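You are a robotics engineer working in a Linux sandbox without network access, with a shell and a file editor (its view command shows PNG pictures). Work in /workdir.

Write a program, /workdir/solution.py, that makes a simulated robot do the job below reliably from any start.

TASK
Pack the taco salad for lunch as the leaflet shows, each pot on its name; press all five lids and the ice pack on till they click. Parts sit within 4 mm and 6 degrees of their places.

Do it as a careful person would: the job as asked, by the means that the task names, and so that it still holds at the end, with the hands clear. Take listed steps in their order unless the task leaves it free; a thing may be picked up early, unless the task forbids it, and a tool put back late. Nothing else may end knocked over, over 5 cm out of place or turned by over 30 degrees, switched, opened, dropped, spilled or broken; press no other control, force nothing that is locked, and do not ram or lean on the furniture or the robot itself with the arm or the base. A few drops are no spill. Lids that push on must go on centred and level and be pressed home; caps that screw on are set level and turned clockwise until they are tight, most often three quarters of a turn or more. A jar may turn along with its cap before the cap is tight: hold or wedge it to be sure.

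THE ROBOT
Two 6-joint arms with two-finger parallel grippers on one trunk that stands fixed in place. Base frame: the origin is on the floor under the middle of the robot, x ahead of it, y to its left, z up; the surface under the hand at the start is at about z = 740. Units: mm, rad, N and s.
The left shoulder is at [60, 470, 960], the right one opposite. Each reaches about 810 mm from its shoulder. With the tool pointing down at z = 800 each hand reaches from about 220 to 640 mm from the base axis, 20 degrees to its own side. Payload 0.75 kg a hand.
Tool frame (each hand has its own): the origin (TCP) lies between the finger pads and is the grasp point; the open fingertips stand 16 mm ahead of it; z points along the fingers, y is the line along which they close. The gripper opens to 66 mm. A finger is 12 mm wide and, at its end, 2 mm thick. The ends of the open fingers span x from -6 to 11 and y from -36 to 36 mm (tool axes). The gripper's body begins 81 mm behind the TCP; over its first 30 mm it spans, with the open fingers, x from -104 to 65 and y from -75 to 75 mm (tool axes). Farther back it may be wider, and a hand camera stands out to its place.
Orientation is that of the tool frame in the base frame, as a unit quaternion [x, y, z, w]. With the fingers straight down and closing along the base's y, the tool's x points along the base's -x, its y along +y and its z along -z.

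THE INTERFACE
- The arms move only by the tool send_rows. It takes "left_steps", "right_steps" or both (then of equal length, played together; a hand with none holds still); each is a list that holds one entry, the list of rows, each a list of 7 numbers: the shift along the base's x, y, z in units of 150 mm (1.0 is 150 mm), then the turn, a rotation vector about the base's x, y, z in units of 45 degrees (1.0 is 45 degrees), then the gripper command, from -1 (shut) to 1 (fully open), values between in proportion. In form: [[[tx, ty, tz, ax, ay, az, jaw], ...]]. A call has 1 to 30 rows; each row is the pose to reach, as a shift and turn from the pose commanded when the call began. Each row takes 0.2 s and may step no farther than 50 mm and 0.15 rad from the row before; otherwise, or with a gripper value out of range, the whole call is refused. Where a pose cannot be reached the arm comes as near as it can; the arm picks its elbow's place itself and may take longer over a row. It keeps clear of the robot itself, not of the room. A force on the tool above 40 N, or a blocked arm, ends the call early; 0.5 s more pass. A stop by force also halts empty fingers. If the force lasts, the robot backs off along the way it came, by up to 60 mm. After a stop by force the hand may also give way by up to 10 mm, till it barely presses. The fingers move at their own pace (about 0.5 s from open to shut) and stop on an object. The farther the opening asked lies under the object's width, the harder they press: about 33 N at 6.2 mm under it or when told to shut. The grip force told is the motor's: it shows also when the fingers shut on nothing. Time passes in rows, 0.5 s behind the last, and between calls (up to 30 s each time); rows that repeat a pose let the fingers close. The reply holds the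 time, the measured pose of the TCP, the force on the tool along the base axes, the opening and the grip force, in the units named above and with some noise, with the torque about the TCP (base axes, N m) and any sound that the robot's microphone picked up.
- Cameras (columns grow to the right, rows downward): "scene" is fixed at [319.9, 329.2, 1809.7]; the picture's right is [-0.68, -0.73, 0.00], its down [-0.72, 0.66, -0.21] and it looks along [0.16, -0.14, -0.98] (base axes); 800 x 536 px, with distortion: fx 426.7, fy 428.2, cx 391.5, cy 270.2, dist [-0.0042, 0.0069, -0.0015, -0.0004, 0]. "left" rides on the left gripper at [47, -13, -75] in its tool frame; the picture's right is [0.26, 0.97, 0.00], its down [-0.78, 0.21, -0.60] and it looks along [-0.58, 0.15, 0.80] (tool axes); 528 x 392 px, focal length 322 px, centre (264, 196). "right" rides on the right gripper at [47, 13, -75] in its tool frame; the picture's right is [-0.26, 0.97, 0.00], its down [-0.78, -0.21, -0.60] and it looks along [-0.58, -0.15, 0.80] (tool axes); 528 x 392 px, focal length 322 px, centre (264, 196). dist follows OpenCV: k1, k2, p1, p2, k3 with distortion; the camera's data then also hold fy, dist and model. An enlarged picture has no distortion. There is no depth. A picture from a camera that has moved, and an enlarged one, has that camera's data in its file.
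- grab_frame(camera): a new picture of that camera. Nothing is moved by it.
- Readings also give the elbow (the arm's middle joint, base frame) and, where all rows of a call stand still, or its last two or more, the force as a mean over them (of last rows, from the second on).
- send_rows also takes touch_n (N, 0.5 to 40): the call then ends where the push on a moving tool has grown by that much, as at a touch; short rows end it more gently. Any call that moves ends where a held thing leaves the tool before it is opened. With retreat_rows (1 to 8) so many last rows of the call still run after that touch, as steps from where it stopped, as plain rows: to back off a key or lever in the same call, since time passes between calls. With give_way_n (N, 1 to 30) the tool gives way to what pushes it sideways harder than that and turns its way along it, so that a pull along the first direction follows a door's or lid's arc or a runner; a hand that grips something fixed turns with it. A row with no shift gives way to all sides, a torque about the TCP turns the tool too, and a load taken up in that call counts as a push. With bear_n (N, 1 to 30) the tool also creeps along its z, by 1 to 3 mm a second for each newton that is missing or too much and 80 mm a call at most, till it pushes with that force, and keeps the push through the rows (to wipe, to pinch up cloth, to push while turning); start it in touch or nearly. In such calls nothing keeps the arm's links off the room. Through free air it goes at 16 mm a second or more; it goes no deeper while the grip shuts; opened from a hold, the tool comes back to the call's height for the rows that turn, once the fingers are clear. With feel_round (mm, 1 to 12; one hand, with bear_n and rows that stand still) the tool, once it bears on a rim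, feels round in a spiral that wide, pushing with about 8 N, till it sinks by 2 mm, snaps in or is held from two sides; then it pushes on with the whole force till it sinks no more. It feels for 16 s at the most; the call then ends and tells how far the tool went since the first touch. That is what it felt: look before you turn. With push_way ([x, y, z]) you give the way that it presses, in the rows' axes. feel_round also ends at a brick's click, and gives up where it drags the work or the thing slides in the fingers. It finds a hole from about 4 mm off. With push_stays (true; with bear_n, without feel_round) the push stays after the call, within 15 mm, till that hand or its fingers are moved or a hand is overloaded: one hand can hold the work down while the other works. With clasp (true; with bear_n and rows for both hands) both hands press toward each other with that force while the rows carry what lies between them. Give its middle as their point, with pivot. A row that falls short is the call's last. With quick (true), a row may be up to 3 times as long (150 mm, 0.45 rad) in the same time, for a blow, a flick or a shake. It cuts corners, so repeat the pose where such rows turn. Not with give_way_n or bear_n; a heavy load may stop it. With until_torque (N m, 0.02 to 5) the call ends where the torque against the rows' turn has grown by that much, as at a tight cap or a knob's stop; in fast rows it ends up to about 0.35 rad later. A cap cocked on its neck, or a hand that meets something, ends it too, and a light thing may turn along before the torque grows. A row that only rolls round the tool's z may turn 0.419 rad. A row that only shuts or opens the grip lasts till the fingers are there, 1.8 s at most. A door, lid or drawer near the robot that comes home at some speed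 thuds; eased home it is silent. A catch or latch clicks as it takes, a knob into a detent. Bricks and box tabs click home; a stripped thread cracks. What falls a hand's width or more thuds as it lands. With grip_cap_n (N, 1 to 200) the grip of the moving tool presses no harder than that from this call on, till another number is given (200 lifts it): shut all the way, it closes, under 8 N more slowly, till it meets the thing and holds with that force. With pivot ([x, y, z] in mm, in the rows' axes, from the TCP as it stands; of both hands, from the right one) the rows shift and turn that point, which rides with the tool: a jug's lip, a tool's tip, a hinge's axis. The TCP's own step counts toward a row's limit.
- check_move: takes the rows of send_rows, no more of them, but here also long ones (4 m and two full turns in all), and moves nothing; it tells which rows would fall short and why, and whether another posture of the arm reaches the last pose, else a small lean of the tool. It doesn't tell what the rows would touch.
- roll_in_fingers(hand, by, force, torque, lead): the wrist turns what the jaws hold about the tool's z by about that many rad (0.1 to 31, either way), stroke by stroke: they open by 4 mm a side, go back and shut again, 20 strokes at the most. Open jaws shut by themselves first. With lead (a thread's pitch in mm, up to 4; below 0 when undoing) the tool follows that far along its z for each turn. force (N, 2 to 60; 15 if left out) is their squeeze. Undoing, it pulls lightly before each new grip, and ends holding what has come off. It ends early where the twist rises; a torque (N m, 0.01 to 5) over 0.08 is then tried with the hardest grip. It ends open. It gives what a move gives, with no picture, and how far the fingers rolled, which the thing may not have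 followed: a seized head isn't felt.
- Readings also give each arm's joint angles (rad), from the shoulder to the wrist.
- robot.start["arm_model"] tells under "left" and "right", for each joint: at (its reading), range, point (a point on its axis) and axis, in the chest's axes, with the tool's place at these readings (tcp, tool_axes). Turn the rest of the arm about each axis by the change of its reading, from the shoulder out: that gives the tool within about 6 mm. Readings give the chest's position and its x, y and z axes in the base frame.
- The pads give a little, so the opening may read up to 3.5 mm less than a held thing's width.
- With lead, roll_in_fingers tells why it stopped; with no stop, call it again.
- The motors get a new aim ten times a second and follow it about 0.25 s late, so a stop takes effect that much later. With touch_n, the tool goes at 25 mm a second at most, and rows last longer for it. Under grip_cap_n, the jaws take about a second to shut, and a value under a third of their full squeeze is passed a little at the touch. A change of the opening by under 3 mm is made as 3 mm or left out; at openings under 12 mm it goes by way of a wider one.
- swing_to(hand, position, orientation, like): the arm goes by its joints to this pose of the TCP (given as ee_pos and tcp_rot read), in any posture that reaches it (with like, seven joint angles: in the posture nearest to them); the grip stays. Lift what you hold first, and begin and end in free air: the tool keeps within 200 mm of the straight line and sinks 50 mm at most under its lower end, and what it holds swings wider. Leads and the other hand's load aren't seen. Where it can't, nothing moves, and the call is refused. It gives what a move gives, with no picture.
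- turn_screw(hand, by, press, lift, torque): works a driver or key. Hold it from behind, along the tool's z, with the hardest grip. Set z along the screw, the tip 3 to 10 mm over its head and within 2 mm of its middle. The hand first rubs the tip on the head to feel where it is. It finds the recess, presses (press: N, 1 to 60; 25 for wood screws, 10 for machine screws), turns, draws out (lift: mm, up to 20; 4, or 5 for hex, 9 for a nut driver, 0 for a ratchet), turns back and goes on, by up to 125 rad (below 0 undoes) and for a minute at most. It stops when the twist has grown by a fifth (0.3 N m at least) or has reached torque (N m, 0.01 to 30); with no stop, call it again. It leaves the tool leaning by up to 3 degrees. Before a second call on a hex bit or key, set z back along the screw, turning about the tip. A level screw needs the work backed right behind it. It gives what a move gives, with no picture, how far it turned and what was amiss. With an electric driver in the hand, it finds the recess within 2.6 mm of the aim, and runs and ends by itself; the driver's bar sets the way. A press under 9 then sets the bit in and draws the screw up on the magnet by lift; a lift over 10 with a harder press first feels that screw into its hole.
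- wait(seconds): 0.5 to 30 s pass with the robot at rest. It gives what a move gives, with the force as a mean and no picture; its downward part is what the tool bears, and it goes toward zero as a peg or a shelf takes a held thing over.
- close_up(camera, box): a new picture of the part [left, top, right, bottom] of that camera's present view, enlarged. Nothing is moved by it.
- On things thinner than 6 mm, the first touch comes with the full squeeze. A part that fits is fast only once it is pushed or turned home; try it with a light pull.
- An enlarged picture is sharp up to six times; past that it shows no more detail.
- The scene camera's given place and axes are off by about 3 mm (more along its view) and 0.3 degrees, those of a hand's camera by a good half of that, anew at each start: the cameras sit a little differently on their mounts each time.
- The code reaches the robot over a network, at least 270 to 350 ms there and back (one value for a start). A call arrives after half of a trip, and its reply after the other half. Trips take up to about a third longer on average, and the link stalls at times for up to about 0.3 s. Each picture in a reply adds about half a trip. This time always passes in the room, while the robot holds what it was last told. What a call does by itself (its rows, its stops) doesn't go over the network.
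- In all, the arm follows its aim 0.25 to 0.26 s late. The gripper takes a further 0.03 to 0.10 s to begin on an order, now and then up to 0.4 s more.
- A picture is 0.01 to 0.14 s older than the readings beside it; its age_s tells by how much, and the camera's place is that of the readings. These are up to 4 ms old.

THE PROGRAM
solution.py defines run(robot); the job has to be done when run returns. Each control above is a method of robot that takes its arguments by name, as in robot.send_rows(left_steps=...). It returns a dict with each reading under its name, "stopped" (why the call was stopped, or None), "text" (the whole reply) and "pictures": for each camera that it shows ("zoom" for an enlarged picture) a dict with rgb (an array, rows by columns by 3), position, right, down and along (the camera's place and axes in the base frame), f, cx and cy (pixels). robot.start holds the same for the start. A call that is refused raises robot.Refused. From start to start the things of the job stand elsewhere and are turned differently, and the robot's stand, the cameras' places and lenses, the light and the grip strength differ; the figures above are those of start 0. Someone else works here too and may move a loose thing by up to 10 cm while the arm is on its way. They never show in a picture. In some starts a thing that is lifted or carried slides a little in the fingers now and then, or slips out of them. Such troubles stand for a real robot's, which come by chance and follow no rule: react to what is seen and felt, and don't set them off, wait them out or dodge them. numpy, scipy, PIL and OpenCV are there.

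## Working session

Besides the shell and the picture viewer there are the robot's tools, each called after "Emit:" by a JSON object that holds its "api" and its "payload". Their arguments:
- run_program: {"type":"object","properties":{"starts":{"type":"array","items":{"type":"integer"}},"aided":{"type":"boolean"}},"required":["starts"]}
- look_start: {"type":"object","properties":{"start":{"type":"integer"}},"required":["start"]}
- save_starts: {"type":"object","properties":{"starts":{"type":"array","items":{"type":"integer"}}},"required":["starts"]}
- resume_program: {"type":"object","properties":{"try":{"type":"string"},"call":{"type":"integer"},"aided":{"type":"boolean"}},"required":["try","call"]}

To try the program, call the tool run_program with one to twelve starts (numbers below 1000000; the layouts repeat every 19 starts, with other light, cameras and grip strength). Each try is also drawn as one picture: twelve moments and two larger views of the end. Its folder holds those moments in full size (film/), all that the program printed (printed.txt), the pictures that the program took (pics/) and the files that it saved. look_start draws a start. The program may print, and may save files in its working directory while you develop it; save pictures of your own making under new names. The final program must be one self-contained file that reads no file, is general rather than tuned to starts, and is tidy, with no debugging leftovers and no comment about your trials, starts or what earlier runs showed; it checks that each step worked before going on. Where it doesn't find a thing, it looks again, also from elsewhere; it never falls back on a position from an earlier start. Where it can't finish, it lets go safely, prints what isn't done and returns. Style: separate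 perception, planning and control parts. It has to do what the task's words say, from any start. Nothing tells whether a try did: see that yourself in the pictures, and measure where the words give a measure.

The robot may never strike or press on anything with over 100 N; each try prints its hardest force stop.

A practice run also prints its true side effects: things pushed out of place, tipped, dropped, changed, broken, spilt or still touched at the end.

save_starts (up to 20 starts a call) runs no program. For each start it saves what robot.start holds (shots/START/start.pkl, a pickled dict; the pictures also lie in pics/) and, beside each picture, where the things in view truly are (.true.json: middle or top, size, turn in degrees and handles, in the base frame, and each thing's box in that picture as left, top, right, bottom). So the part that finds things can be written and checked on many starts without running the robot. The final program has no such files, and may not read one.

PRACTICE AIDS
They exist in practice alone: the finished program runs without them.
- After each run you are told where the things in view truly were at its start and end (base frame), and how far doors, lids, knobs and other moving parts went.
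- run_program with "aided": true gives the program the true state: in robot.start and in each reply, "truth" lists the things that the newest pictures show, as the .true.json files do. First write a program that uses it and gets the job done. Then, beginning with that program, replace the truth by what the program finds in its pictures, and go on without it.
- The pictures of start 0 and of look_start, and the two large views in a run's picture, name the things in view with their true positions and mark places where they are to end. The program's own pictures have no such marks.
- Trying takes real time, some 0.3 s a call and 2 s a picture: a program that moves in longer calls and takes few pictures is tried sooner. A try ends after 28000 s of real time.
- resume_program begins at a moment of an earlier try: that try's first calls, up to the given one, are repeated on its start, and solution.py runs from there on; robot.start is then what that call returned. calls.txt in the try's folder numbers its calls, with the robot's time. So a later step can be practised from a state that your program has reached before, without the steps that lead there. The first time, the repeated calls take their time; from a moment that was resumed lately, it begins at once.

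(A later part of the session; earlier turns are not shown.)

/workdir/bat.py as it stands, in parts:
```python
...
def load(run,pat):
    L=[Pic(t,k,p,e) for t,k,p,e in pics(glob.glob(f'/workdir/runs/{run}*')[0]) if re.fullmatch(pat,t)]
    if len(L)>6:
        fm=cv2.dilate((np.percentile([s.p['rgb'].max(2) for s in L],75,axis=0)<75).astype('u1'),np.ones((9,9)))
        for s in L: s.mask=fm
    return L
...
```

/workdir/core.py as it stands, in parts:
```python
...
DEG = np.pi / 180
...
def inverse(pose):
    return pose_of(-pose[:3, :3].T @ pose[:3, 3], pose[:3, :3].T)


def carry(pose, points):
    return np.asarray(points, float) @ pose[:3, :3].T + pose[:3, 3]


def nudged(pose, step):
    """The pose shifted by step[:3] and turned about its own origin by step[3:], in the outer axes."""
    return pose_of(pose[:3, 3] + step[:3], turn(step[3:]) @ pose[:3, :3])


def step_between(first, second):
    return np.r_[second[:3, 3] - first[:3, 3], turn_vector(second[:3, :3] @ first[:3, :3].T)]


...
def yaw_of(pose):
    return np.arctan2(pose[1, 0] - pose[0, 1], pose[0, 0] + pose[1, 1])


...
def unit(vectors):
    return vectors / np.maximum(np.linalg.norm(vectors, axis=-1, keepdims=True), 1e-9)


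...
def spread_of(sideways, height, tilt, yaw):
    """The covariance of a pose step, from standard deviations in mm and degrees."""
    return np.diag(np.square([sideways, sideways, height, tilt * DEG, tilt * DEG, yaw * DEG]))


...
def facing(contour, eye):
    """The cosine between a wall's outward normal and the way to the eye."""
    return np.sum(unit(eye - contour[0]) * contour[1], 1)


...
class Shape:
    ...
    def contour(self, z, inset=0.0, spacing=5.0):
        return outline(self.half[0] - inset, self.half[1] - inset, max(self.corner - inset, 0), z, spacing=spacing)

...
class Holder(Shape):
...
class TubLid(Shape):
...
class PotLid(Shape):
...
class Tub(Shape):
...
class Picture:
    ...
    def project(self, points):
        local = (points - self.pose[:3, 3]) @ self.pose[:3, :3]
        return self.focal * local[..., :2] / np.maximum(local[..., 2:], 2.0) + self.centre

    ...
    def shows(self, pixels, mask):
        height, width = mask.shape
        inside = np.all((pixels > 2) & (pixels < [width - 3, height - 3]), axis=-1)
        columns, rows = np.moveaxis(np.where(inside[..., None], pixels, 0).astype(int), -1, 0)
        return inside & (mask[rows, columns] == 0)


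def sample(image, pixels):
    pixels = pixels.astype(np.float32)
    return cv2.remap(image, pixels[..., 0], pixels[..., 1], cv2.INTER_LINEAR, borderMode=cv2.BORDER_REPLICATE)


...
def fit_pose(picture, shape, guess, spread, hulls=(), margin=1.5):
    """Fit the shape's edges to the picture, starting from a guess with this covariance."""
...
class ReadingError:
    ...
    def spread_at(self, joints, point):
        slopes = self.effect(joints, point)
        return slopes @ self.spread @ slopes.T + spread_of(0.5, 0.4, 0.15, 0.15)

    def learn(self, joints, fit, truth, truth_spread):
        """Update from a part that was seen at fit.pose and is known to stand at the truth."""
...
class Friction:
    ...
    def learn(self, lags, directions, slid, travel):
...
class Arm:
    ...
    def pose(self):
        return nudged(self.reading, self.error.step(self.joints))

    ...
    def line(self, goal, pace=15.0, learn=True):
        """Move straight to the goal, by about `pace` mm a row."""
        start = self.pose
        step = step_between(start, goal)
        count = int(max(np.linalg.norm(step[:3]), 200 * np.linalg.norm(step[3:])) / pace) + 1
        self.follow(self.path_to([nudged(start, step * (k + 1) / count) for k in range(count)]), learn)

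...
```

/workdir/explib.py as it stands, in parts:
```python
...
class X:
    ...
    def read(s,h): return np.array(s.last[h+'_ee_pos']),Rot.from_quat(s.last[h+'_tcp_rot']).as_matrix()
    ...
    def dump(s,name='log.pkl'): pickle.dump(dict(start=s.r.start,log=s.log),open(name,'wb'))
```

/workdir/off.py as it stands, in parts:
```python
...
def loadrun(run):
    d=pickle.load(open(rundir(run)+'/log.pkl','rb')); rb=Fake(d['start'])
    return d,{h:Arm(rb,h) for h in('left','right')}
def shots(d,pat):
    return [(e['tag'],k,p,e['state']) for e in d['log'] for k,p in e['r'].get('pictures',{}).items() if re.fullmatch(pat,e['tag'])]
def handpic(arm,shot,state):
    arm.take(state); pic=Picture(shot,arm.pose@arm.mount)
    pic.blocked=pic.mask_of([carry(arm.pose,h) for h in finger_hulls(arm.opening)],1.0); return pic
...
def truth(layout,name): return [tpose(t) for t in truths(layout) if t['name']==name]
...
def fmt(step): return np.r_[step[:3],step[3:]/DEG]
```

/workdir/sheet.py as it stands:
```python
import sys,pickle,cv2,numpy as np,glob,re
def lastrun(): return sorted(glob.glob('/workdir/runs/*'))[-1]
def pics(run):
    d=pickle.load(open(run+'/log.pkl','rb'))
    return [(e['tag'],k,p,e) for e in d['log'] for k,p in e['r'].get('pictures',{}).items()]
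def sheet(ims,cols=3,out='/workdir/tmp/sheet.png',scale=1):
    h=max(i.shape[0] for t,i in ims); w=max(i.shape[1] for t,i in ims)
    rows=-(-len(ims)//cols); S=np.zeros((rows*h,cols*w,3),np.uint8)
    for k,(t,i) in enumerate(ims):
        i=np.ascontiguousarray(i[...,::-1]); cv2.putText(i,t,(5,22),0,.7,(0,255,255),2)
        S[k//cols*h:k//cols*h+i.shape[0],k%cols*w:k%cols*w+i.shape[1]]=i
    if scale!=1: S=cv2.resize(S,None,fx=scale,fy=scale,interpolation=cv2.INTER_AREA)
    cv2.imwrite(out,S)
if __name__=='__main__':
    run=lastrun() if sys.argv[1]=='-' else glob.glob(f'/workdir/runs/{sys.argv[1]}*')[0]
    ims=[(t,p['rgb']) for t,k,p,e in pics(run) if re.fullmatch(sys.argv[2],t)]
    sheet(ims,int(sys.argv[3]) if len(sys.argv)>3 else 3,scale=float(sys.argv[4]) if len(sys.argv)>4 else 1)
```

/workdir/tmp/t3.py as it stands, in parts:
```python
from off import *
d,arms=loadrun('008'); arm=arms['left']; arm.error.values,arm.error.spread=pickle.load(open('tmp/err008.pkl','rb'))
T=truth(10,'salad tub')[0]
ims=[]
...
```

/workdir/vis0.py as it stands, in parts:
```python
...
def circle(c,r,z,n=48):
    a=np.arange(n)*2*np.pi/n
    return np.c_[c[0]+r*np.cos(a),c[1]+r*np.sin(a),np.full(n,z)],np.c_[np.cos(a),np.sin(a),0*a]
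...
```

View /workdir/tmp/sheet.png

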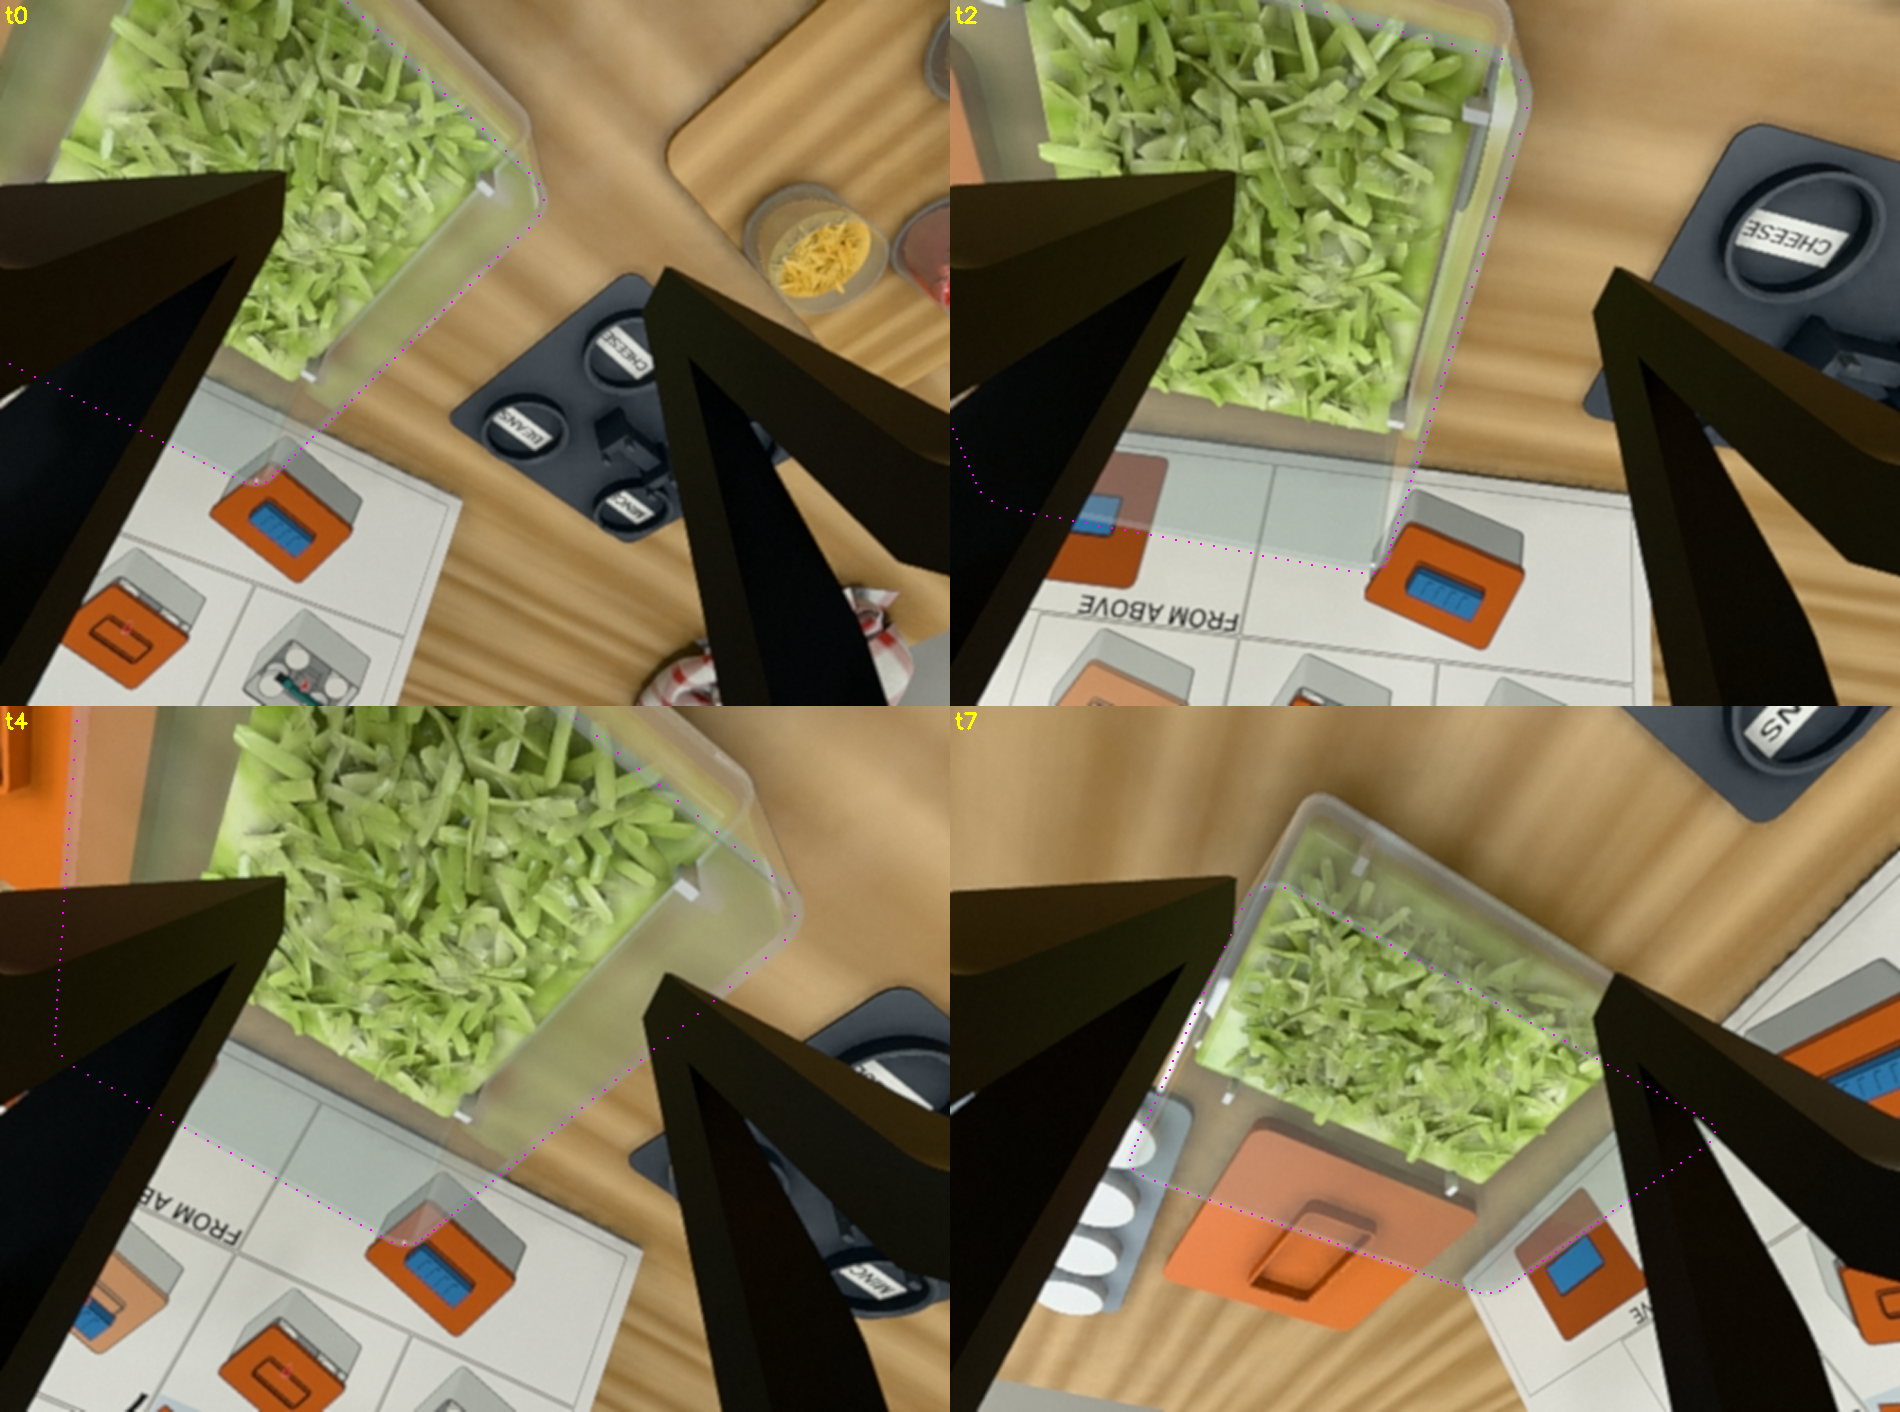

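```bash
cd /workdir && cat > tmp/t4.py <<'EOF'
from off import *
import matplotlib; matplotlib.use('Agg'); import matplotlib.pyplot as plt
d,arms=loadrun('008'); arm=arms['left']; arm.error.values,arm.error.spread=pickle.load(open('tmp/err008.pkl','rb'))
T=nudged(truth(10,'salad tub')[0],np.r_[-.8,-.8,0,0,0,-.6*DEG]); tub=Tub()
fig,ax=plt.subplots(4,4,figsize=(18,12))
for row,(tag,k,shot,st) in enumerate(shots(d,r't[2347]')):
    pic=handpic(arm,shot,st); eye=carry(inverse(T),pic.pose[:3,3]); off=np.arange(-8,8,.2)
    col=0
    for z in(90,0):
      for n in([1,0],[-1,0],[0,1],[0,-1]):
        P,N=tub.contour(z,spacing=2); keep=(N[:,:2]@n>.99)
        if z==0: keep&=facing((P,N),eye)>.1
        pix=pic.project(carry(T,P[keep][:,None]+off[None,:,None]*N[keep][:,None])); ok=pic.shows(pix,pic.blocked).all(1)
        if ok.sum()<8 or col>3: continue
        for c,cn in enumerate('rgb'):
            ax[row,col].plot(off,np.median(sample(pic.rgb[...,c].astype('f4'),pix[ok]),0),cn)
        ax[row,col].set_title(f'{tag} z{z} n{n} facing {facing((P,N),eye)[keep].mean():.2f} N{ok.sum()}'); ax[row,col].grid(); col+=1
plt.tight_layout(); plt.savefig('tmp/sheet.png',dpi=80)
EOF
./r tmp/t4.py
```

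```text
Traceback (most recent call last):
  File "/workdir/tmp/t4.py", line 2, in <module>
    import matplotlib; matplotlib.use('Agg'); import matplotlib.pyplot as plt
    ^^^^^^^^^^^^^^^^^
ModuleNotFoundError: No module named 'matplotlib'
```

View /workdir/tmp/sheet.png

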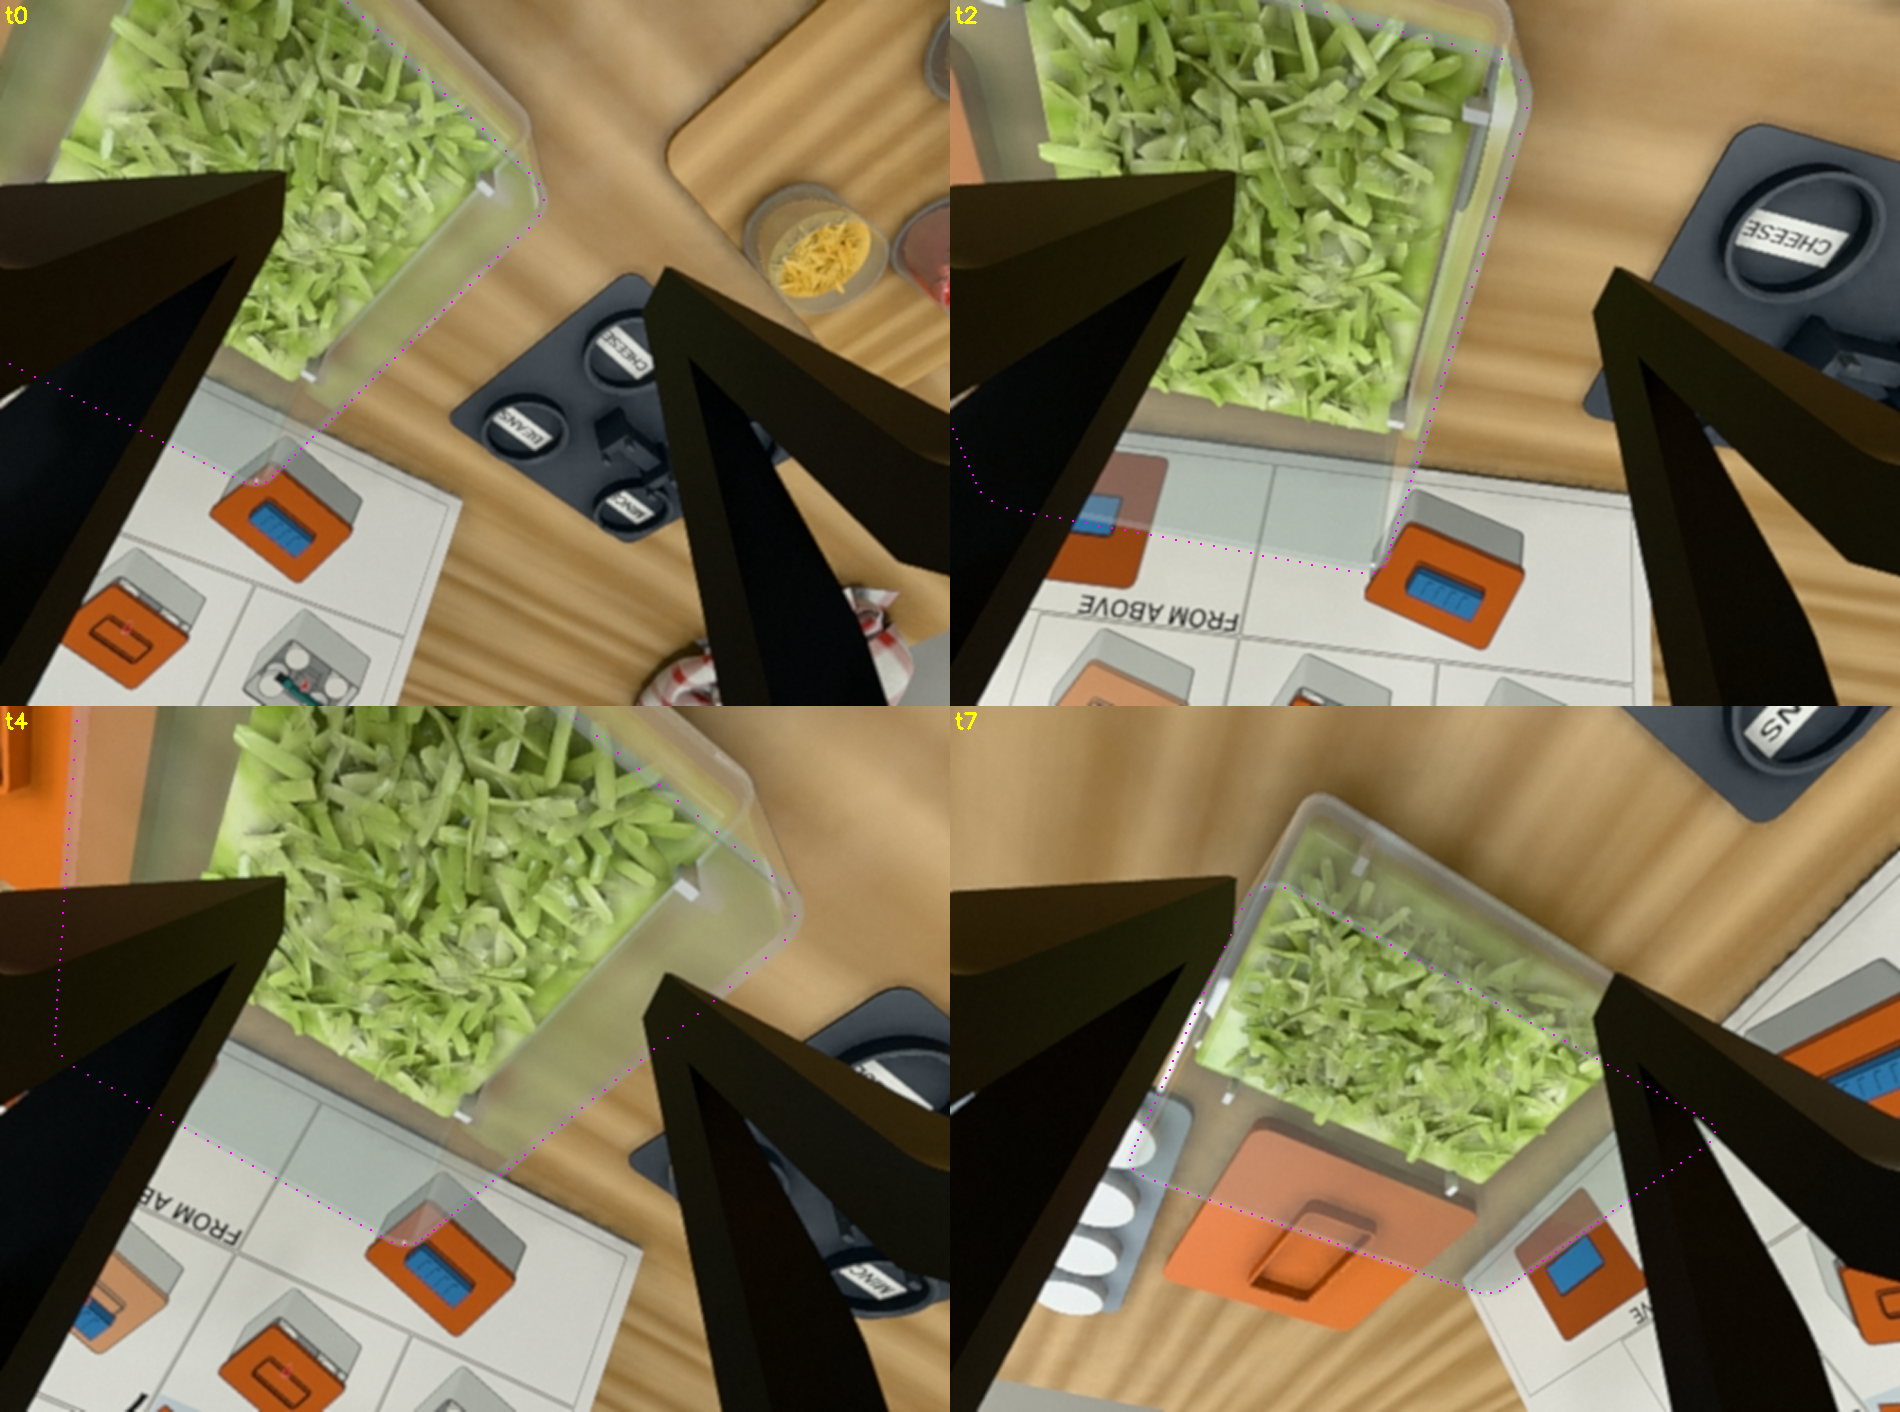

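```bash
cd /workdir && cat > tmp/t4.py <<'EOF'
from off import *
d,arms=loadrun('008'); arm=arms['left']; arm.error.values,arm.error.spread=pickle.load(open('tmp/err008.pkl','rb'))
T=nudged(truth(10,'salad tub')[0],np.r_[-.8,-.8,0,0,0,-.6*DEG]); tub=Tub()
off=np.arange(-6,4.1,.5); print(' '*24,off)
for row,(tag,k,shot,st) in enumerate(shots(d,r't[2347]')):
    pic=handpic(arm,shot,st); eye=carry(inverse(T),pic.pose[:3,3])
    for z in(90,0):
      for n in([1,0],[-1,0],[0,1],[0,-1]):
        P,N=tub.contour(z,spacing=2); keep=(N[:,:2]@n>.99)
        if z==0: keep&=facing((P,N),eye)>.1
        if not keep.any(): continue
        pix=pic.project(carry(T,P[keep][:,None]+off[None,:,None]*N[keep][:,None])); ok=pic.shows(pix,pic.blocked).all(1)
        if ok.sum()<8: continue
        pr=sample(pic.rgb[...,2].astype('f4'),pix[ok]); pr=np.median(pr-pr[:,-3:].mean(1,keepdims=True),0)
        print(f'{tag} z{z:2d} {str(n):8s} {facing((P,N),eye)[keep].mean():5.2f}',pr.round().astype(int))
EOF
./r tmp/t4.py
```

```text
                         [-6.  -5.5 -5.  -4.5 -4.  -3.5 -3.  -2.5 -2.  -1.5 -1.  -0.5  0.   0.5  1.   1.5  2.   2.5  3.   3.5  4. ]
t2 z90 [1, 0]   -0.83 [-14 -11  -9  -9  -9  -9 -10 -10 -10  -8  -5  -3  -1   0   1   1   1   0   0   0   0]
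t2 z90 [-1, 0]   0.15 [-35 -29 -16  -9 -25 -34 -27  -7  10  20  20  19  16   7   4   4   4   4   3   0  -2]
t2 z90 [0, 1]   -0.11 [35 34 34 35 37 41 39 35 36 42 44 42 32 15  2 -1 -1 -1  0  0  0]
t3 z90 [1, 0]   -0.72 [-17 -15 -12 -10  -9  -9  -9  -9  -8  -7  -4  -2   0   0   0   0   0   0   0   0   0]
t3 z90 [-1, 0]  -0.01 [ 10   3  -1   5  15  16  27  45  59  73  80  82  46   8 -11 -10  -8  -5  -2   0   2]
t3 z90 [0, 1]    0.18 [-20 -20 -16 -16 -15 -11 -11  -7   0  11  19  20  16  11   3  -2  -2  -2  -1   0   1]
t3 z90 [0, -1]  -0.73 [ 21  24  27  28  30  30  30  29  27  25  21  16  12   8   5   2   1   0   0   0   0]
t3 z 0 [0, 1]    0.13 [51 53 54 56 57 60 65 69 72 74 76 74 62 41 17  3 -2 -2 -1  0  1]
t4 z90 [1, 0]   -0.86 [-11 -10  -9  -9  -9 -10 -10 -10  -8  -6  -4  -1   0   1   1   0   0   0   0   0   0]
t4 z90 [-1, 0]   0.17 [ -8 -10  -8  -9  -7 -10  -4   1  12  26  27  26  21   7   3   3   2   2   2   0  -1]
t4 z90 [0, 1]   -0.36 [ 18  17  18  19  22  26  30  32  33  34  31  24  15   7   2   1   0   0   0   0   0]
t4 z90 [0, -1]  -0.47 [68 68 72 84 93 94 94 92 91 86 68 41 21 13 11  8  6  4  2  0 -1]
t4 z 0 [-1, 0]   0.10 [32 33 32 34 35 39 45 52 53 56 57 47 19 -5 -9 -7 -5 -3 -2  0  2]
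t7 z90 [1, 0]   -0.65 [-23 -20 -19 -18 -19 -19 -18 -16 -13 -11  -7  -4  -2  -1  -1  -1  -1  -1   0   0   0]
t7 z90 [0, 1]    0.39 [-1 -1 -1  3  1  0 -2  2  6 18 26 30 31 24 14  4  1  0  0  0 -1]
t7 z90 [0, -1]  -0.78 [ 45  48  50  50  50  50  48  44  39  33  26  20  14  10   6   4   2   1   0   0   0]
t7 z 0 [0, 1]    0.29 [59 60 61 63 67 72 77 80 81 79 73 64 49 32 16  4  0 -1 -1  0  1]
```

```bash
cd /workdir && cat > tmp/t5.py <<'EOF'
from off import *
ims=[]
for run,lay,pat,show in(('008',10,r'z?h\d+','zh2|zh3'),('004',16,r'H\d+','H1|H3|H8|H9|H10|H12')):
  d,arms=loadrun(run); arm=arms['left']; T=truth(lay,'pot holder')[0]
  for tag,k,shot,st in shots(d,pat):
    pic=handpic(arm,shot,st); f=fit_pose(pic,Holder(),T,arm.error.spread_at(arm.joints,T[:3,3])+spread_of(1,.3,.05,.5))
    if f.support>.8: arm.error.learn(arm.joints,f,T,spread_of(.3,.1,.02,.3))
    if re.fullmatch(show,tag):
        c=pic.project(carry(f.pose,[0,0,20])); dist=np.linalg.norm(pic.pose[:3,3]-carry(f.pose,[0,0,20])); r=38*pic.focal/dist; k=230/r
        M=np.array([[k,0,230-k*c[0]],[0,k,230-k*c[1]]]); im=cv2.warpAffine(pic.rgb,M,(460,460),flags=cv2.INTER_CUBIC)
        im=(255*np.clip(im/110.,0,1)**.8).astype('u1')
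        def pt(p): return tuple((M@np.r_[pic.project(carry(f.pose,p)),1]).round().astype(int))
        for x in(-22,22):
            for y in(-10,10): cv2.circle(im,pt([x,y,38]),2,(255,0,255),-1)
        for x in(-20,20):
            for y in(-6,6): cv2.circle(im,pt([x,y,26]),2,(0,255,0),-1); cv2.circle(im,pt([x,y,2.2]),2,(255,255,0),-1)
        ims.append((tag,im))
sheet(ims,4)
EOF
./r tmp/t5.py
```

```text
(no output)
```

View /workdir/tmp/sheet.png

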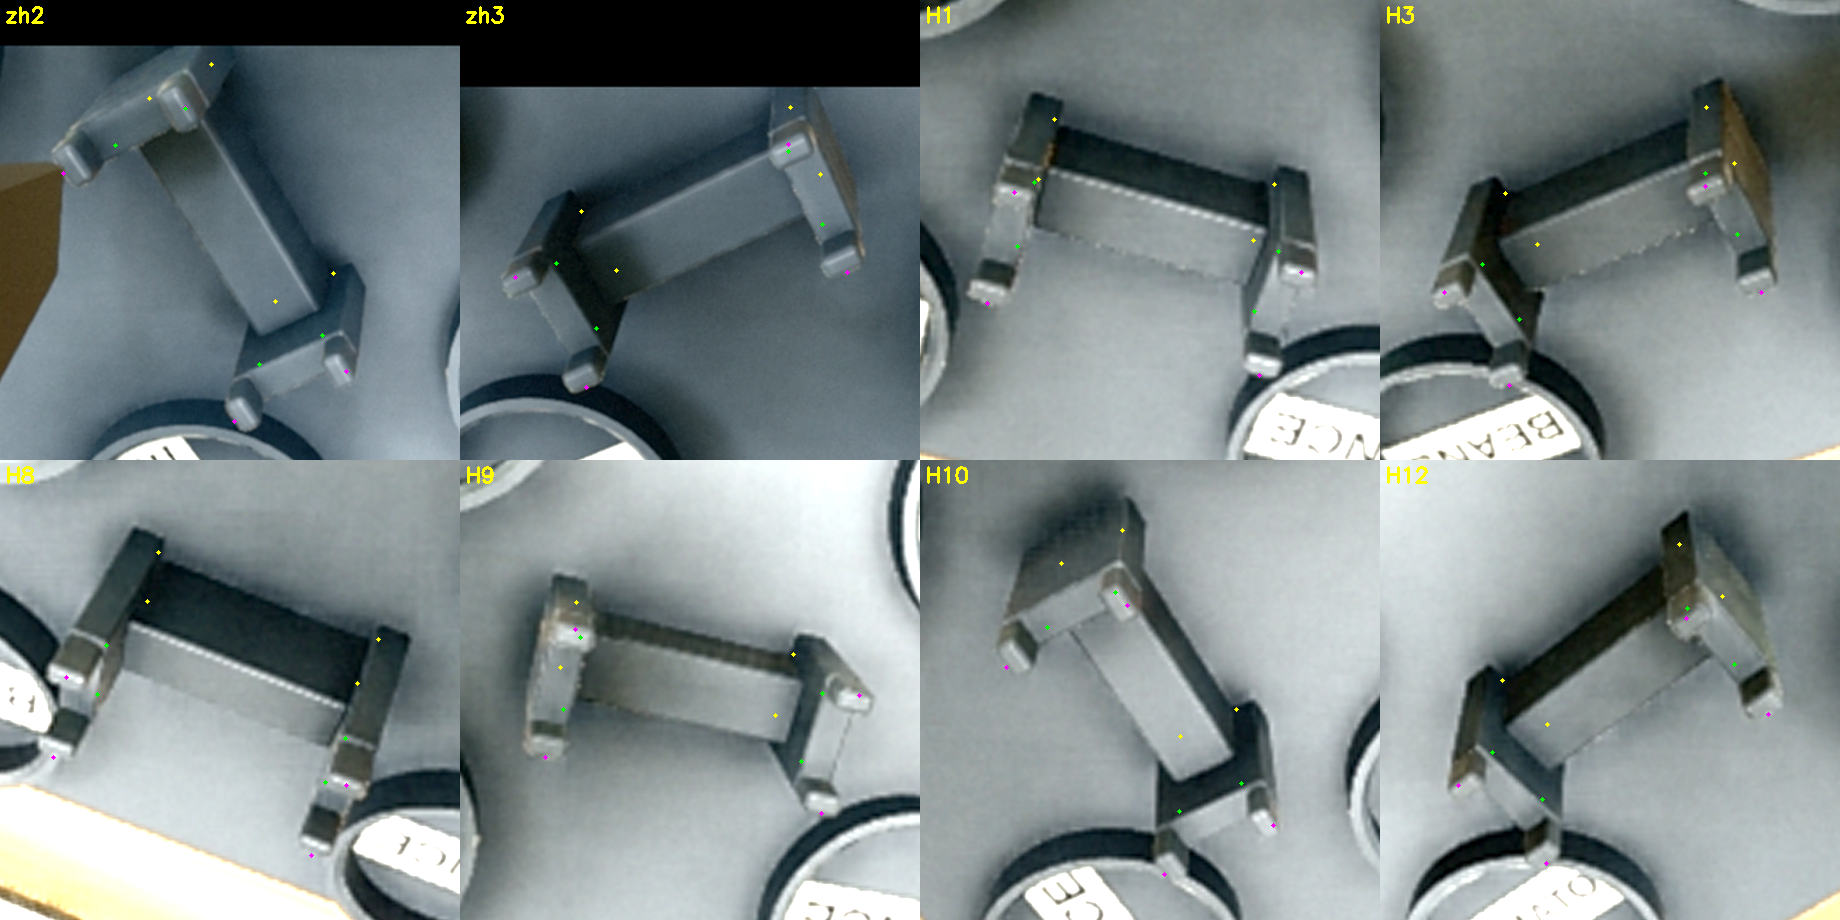

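```bash
cd /workdir && cat >> tmp/t5.py <<'EOF'
EOF
python3 - <<'EOF'
s=open('/workdir/tmp/t5.py').read()
s=s.replace("ims=[]","ims=[];C={}").replace("        ims.append((tag,im))","        C[tag]=(pic,f.pose,M)").replace("sheet(ims,4)","""
def ray(tag,u):
    pic,P,M=C[tag]; px=(np.array(u,float)%460-M[:,2])/M[0,0]; cam=inverse(P)@pic.pose
    return cam[:3,3],unit(cam[:3,:3]@np.r_[(px-pic.centre)/pic.focal,1])
def tri(obs,line=False):
    A=[];b=[]
    for t,u in obs:
        c,v=ray(t,u)
        if line: n=unit(np.cross(v,X)); A.append(n[None,1:]); b.append([n@c])
        else: Q=np.eye(3)-np.outer(v,v); A.append(Q); b.append(Q@c)
    x,r,*_=np.linalg.lstsq(np.vstack(A),np.concatenate(b),rcond=None); return x,np.sqrt(r/len(obs))
print('near top',tri([('H8',(128,620)),('H8',(345,708)),('H1',(1048,170)),('H1',(1265,230)),('H9',(600,638)),('H9',(798,680)),('zh3',(580,243)),('zh2',(318,308)),('H10',(1232,748))],1))
print('far top',tri([('H8',(125,672)),('H8',(330,745)),('H1',(1040,228)),('H9',(585,702)),('zh3',(612,303)),('zh2',(260,335)),('H10',(1178,782))],1))
print('prong',tri([('H8',(70,668)),('H9',(575,628)),('H1',(1015,186)),('H10',(1120,597)),('zh2',(180,103)),('zh3',(520,278))]))
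print('prong',tri([('H8',(55,745)),('H9',(545,745)),('H1',(988,293)),('H10',(1015,655)),('zh2',(73,163)),('zh3',(582,377))]))
print('floor',tri([('H8',(90,638)),('H1',(1020,160)),('zh3',(790,122)),('H3',(1706,153)),('H8',(357,740))],1))
print('floor mid',tri([('H1',(1003,235)),('zh2',(128,133)),('H10',(1068,618)),('H9',(555,680)),('zh3',(555,322))]))
""")
open('/workdir/tmp/t5b.py','w').write(s)
EOF
./r tmp/t5b.py
```

```text
near top (array([-5.47, 19.19]), array([ 0.31]))
far top (array([  5.82,  18.94]), array([ 0.32]))
prong (array([22.28, -9.12, 35.39]), array([ 0.35]))
prong (array([ 22.3 ,   8.63,  36.67]), array([ 0.23]))
floor (array([-10.59,  29.54]), array([ 0.15]))
floor mid (array([22.36, -0.14, 33.77]), array([ 0.46]))
```

```bash
cd /workdir && cat > tmp/t6.py <<'EOF'
from off import *
d,arms=loadrun('004'); arm=arms['right']; T=truth(16,'tub lid')[0]
for tag,k,shot,st in shots(d,r'TL[0-2]|L[01]'):
    pic=handpic(arm,shot,st); f=fit_pose(pic,TubLid(),T,arm.error.spread_at(arm.joints,T[:3,3])+spread_of(1,.3,.05,.5)) 
    print(tag,f.found,f.sought,fmt(step_between(T,f.pose)))
    if f.support>.8: arm.error.learn(arm.joints,f,T,spread_of(.3,.1,.02,.3))
lids=truth(16,'pot lid')
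for rep in range(2):
  for tag,k,shot,st in shots(d,r'L\d|I\d|F\d'):
    for P in lids:
        pic=handpic(arm,shot,st); f=fit_pose(pic,PotLid(),P,arm.error.spread_at(arm.joints,P[:3,3])+spread_of(.5,.3,.05,.5))
        if f.sought>50 and f.support>.7:
            if rep: print(tag,f.found,f.sought,fmt(step_between(P,f.pose)))
            else: arm.error.learn(arm.joints,f,P,spread_of(.5,.3,.1,100))
pickle.dump((arm.error.values,arm.error.spread),open('tmp/err004r.pkl','wb'))
ims=[]
for name,pat,z,hx,hy in(('travel fork',r'F\d',5,78,20),('ice pack',r'I\d',23,78,40)):
  F=truth(16,name)[0]; print(F[:3,3],yaw_of(F)/DEG)
  for tag,k,shot,st in shots(d,pat):
    pic=handpic(arm,shot,st); gx,gy=np.meshgrid(np.arange(-hx,hx,.2),np.arange(-hy,hy,.2)); 
    im=sample(pic.rgb,pic.project(carry(F,np.stack([gx,gy,0*gx+z],-1))))
    for x in range(-70,71,10): cv2.line(im,(int((x+hx)*5),0),(int((x+hx)*5),12 if x else 25),(255,0,255),1)
    for y in range(-hy,hy,5): cv2.line(im,(0,int((y+hy)*5)),(12 if y else 25,int((y+hy)*5)),(255,0,255),1)
    print(tag,carry(inverse(F),pic.pose[:3,3]))
    ims.append(im)
cv2.imwrite('tmp/sheet.png',np.vstack([np.hstack(ims[i:i+2]) for i in(0,2,4,6)])[...,::-1])
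EOF
./r tmp/t6.py
```

```text
L0 304 317 [  1.24 -10.11   1.62  -3.82   0.22   1.59]
L1 245 272 [-0.52  0.65 -0.31  0.05 -0.21  0.09]
TL0 173 176 [-1.55  3.5   0.36  0.    0.29 -0.07]
TL1 153 163 [-0.78  0.86  0.25 -0.01  0.07  0.23]
TL2 128 130 [ 0.33 -3.43 -0.2  -0.08 -0.01  0.03]
L0 49 54 [ 0.24  0.6  -0.07 -0.01  0.03 -0.02]
L0 73 78 [ 0.8  -0.03 -0.56  0.02  0.06  0.  ]
L1 69 77 [ 0.53 -0.02 -0.75  0.01  0.03 -0.  ]
L2 75 82 [ 0.18  0.33 -0.98 -0.13 -0.   -0.02]
L2 76 76 [ 0.45  0.18 -1.22 -0.06  0.01  0.  ]
L3 53 66 [-0.28  0.66 -0.51 -0.14 -0.01 -0.01]
L3 81 82 [ 0.16  0.9  -1.17 -0.05  0.03 -0.01]
I0 82 83 [ 0.95 -0.03  0.   -0.    0.05 -0.  ]
I0 80 83 [ 0.29 -0.81 -0.18  0.02  0.05  0.01]
I1 72 74 [ 0.8   0.45 -0.2  -0.02  0.07 -0.01]
I1 78 83 [ 0.33 -0.66 -0.41  0.04  0.05  0.01]
I2 76 85 [ 0.15  0.35  0.08 -0.   -0.01 -0.  ]
I2 76 84 [ 0.18  0.5  -0.1  -0.04 -0.   -0.  ]
I2 75 76 [ 0.43  0.32 -0.31 -0.05  0.03  0.  ]
I3 61 63 [-0.03  0.83 -0.12 -0.07 -0.01 -0.01]
I3 82 84 [ 0.02 -0.24  0.08 -0.12 -0.09 -0.04]
F0 80 83 [ 0.52 -0.1  -0.42 -0.    0.1  -0.01]
F0 80 83 [ 0.46 -0.1  -0.37  0.03  0.08  0.01]
F0 57 60 [ 0.1  -0.06 -0.21  0.03  0.06  0.01]
F1 72 80 [ 0.54  0.1  -0.49 -0.01  0.12 -0.01]
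F1 78 83 [ 0.67 -0.17 -0.53  0.05  0.11  0.01]
F2 59 65 [ 0.81 -0.9  -0.45 -0.07  0.06 -0.01]
F3 83 84 [ 0.31  0.13 -0.54 -0.04  0.   -0.  ]
F3 84 84 [ 0.3  -0.07 -0.35 -0.02 -0.01  0.  ]
F3 60 61 [-0.06 -0.54 -0.01 -0.01 -0.02 -0.  ]
[ 312. -163.  747.] -87.0
F0 [-28.42 -94.13 181.03]
F1 [-22.99 -72.75 138.78]
F2 [ 57.98 -50.4  138.33]
F3 [  19.76 -110.2   119.19]
[ 321. -309.  747.] -87.0
I0 [-32.23 -95.18 188.7 ]
I1 [-23.84 -74.8  148.01]
I2 [ 59.39 -53.63 150.83]
I3 [   7.3  -121.14  122.93]
```

View /workdir/tmp/sheet.png

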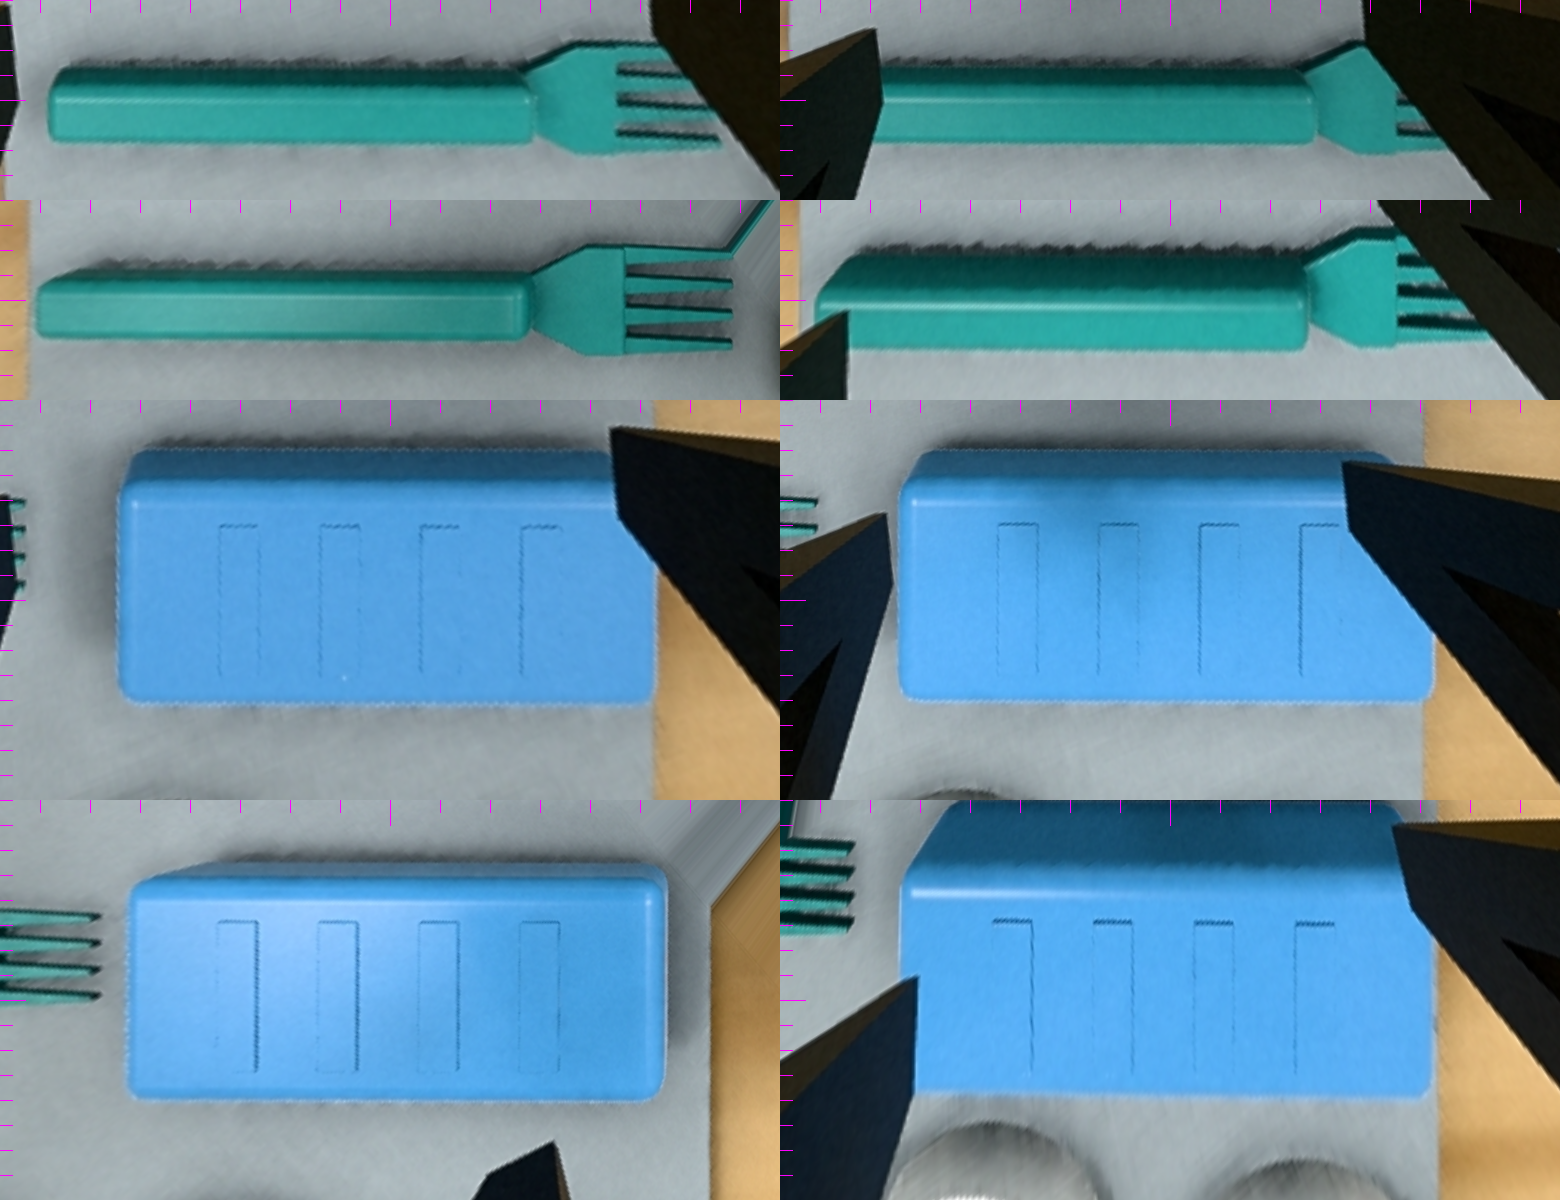

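```bash
cd /workdir && python3 -c "
import cv2,glob
from sheet import sheet
sheet([(f[-11:-9],cv2.imread(f)[...,::-1]) for f in sorted(glob.glob('runs/001_start0/z*_zoom.png'))],4,scale=.5)"
```

```text
(no output)
```

View /workdir/tmp/sheet.png

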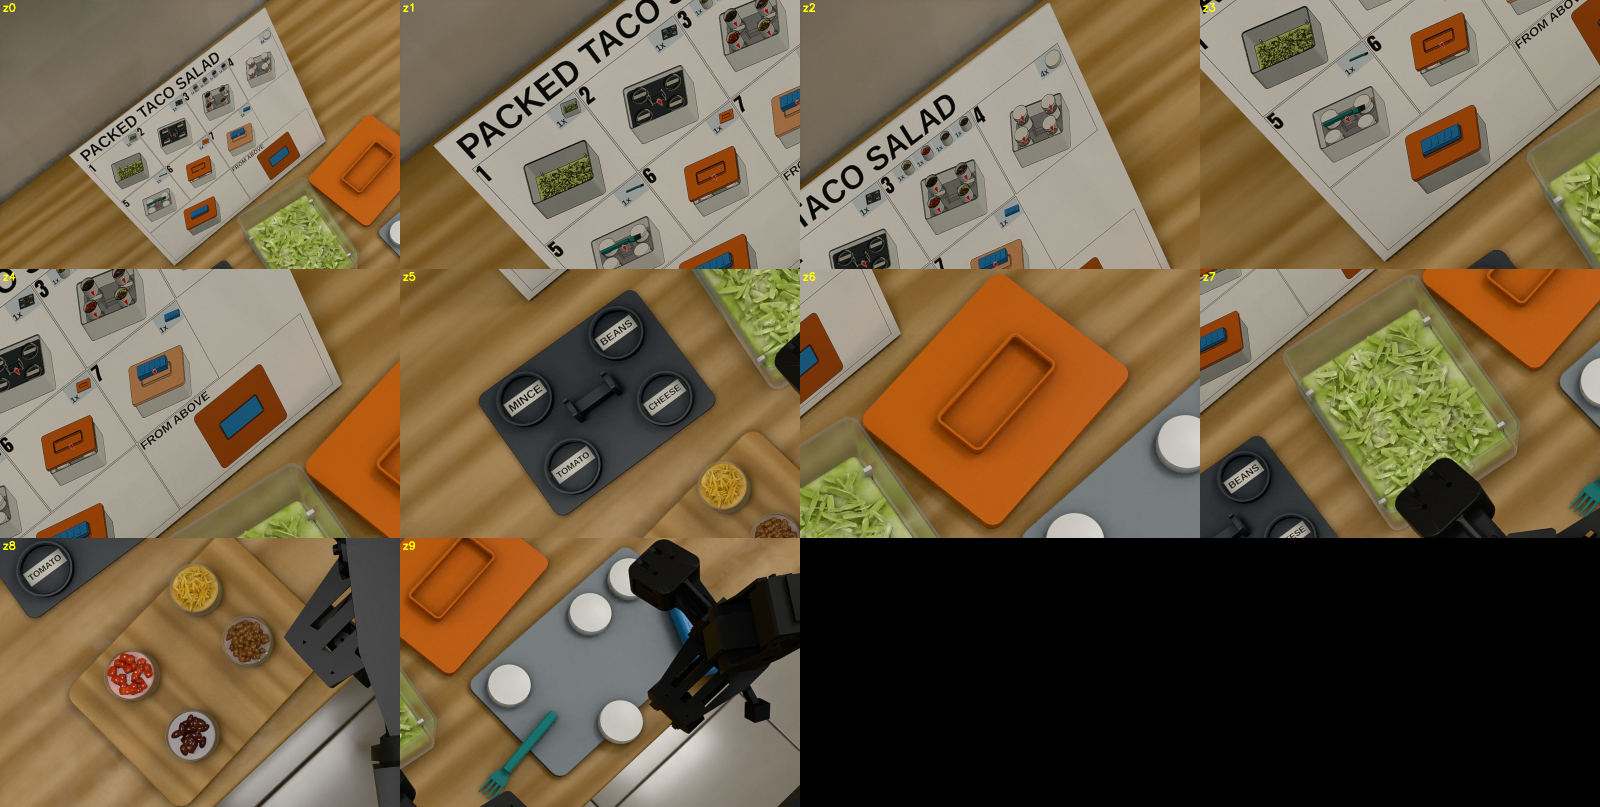

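```bash
cd /workdir && python3 -c "
import cv2,numpy as np
im=cv2.imread('runs/001_start0/z3_zoom.png')
M=cv2.getRotationMatrix2D((300,245),-28,4.5); M[:,2]+=(450-300,400-245)
cv2.imwrite('tmp/sheet.png',cv2.warpAffine(im,M,(900,800),flags=cv2.INTER_CUBIC))"
```

```text
(no output)
```

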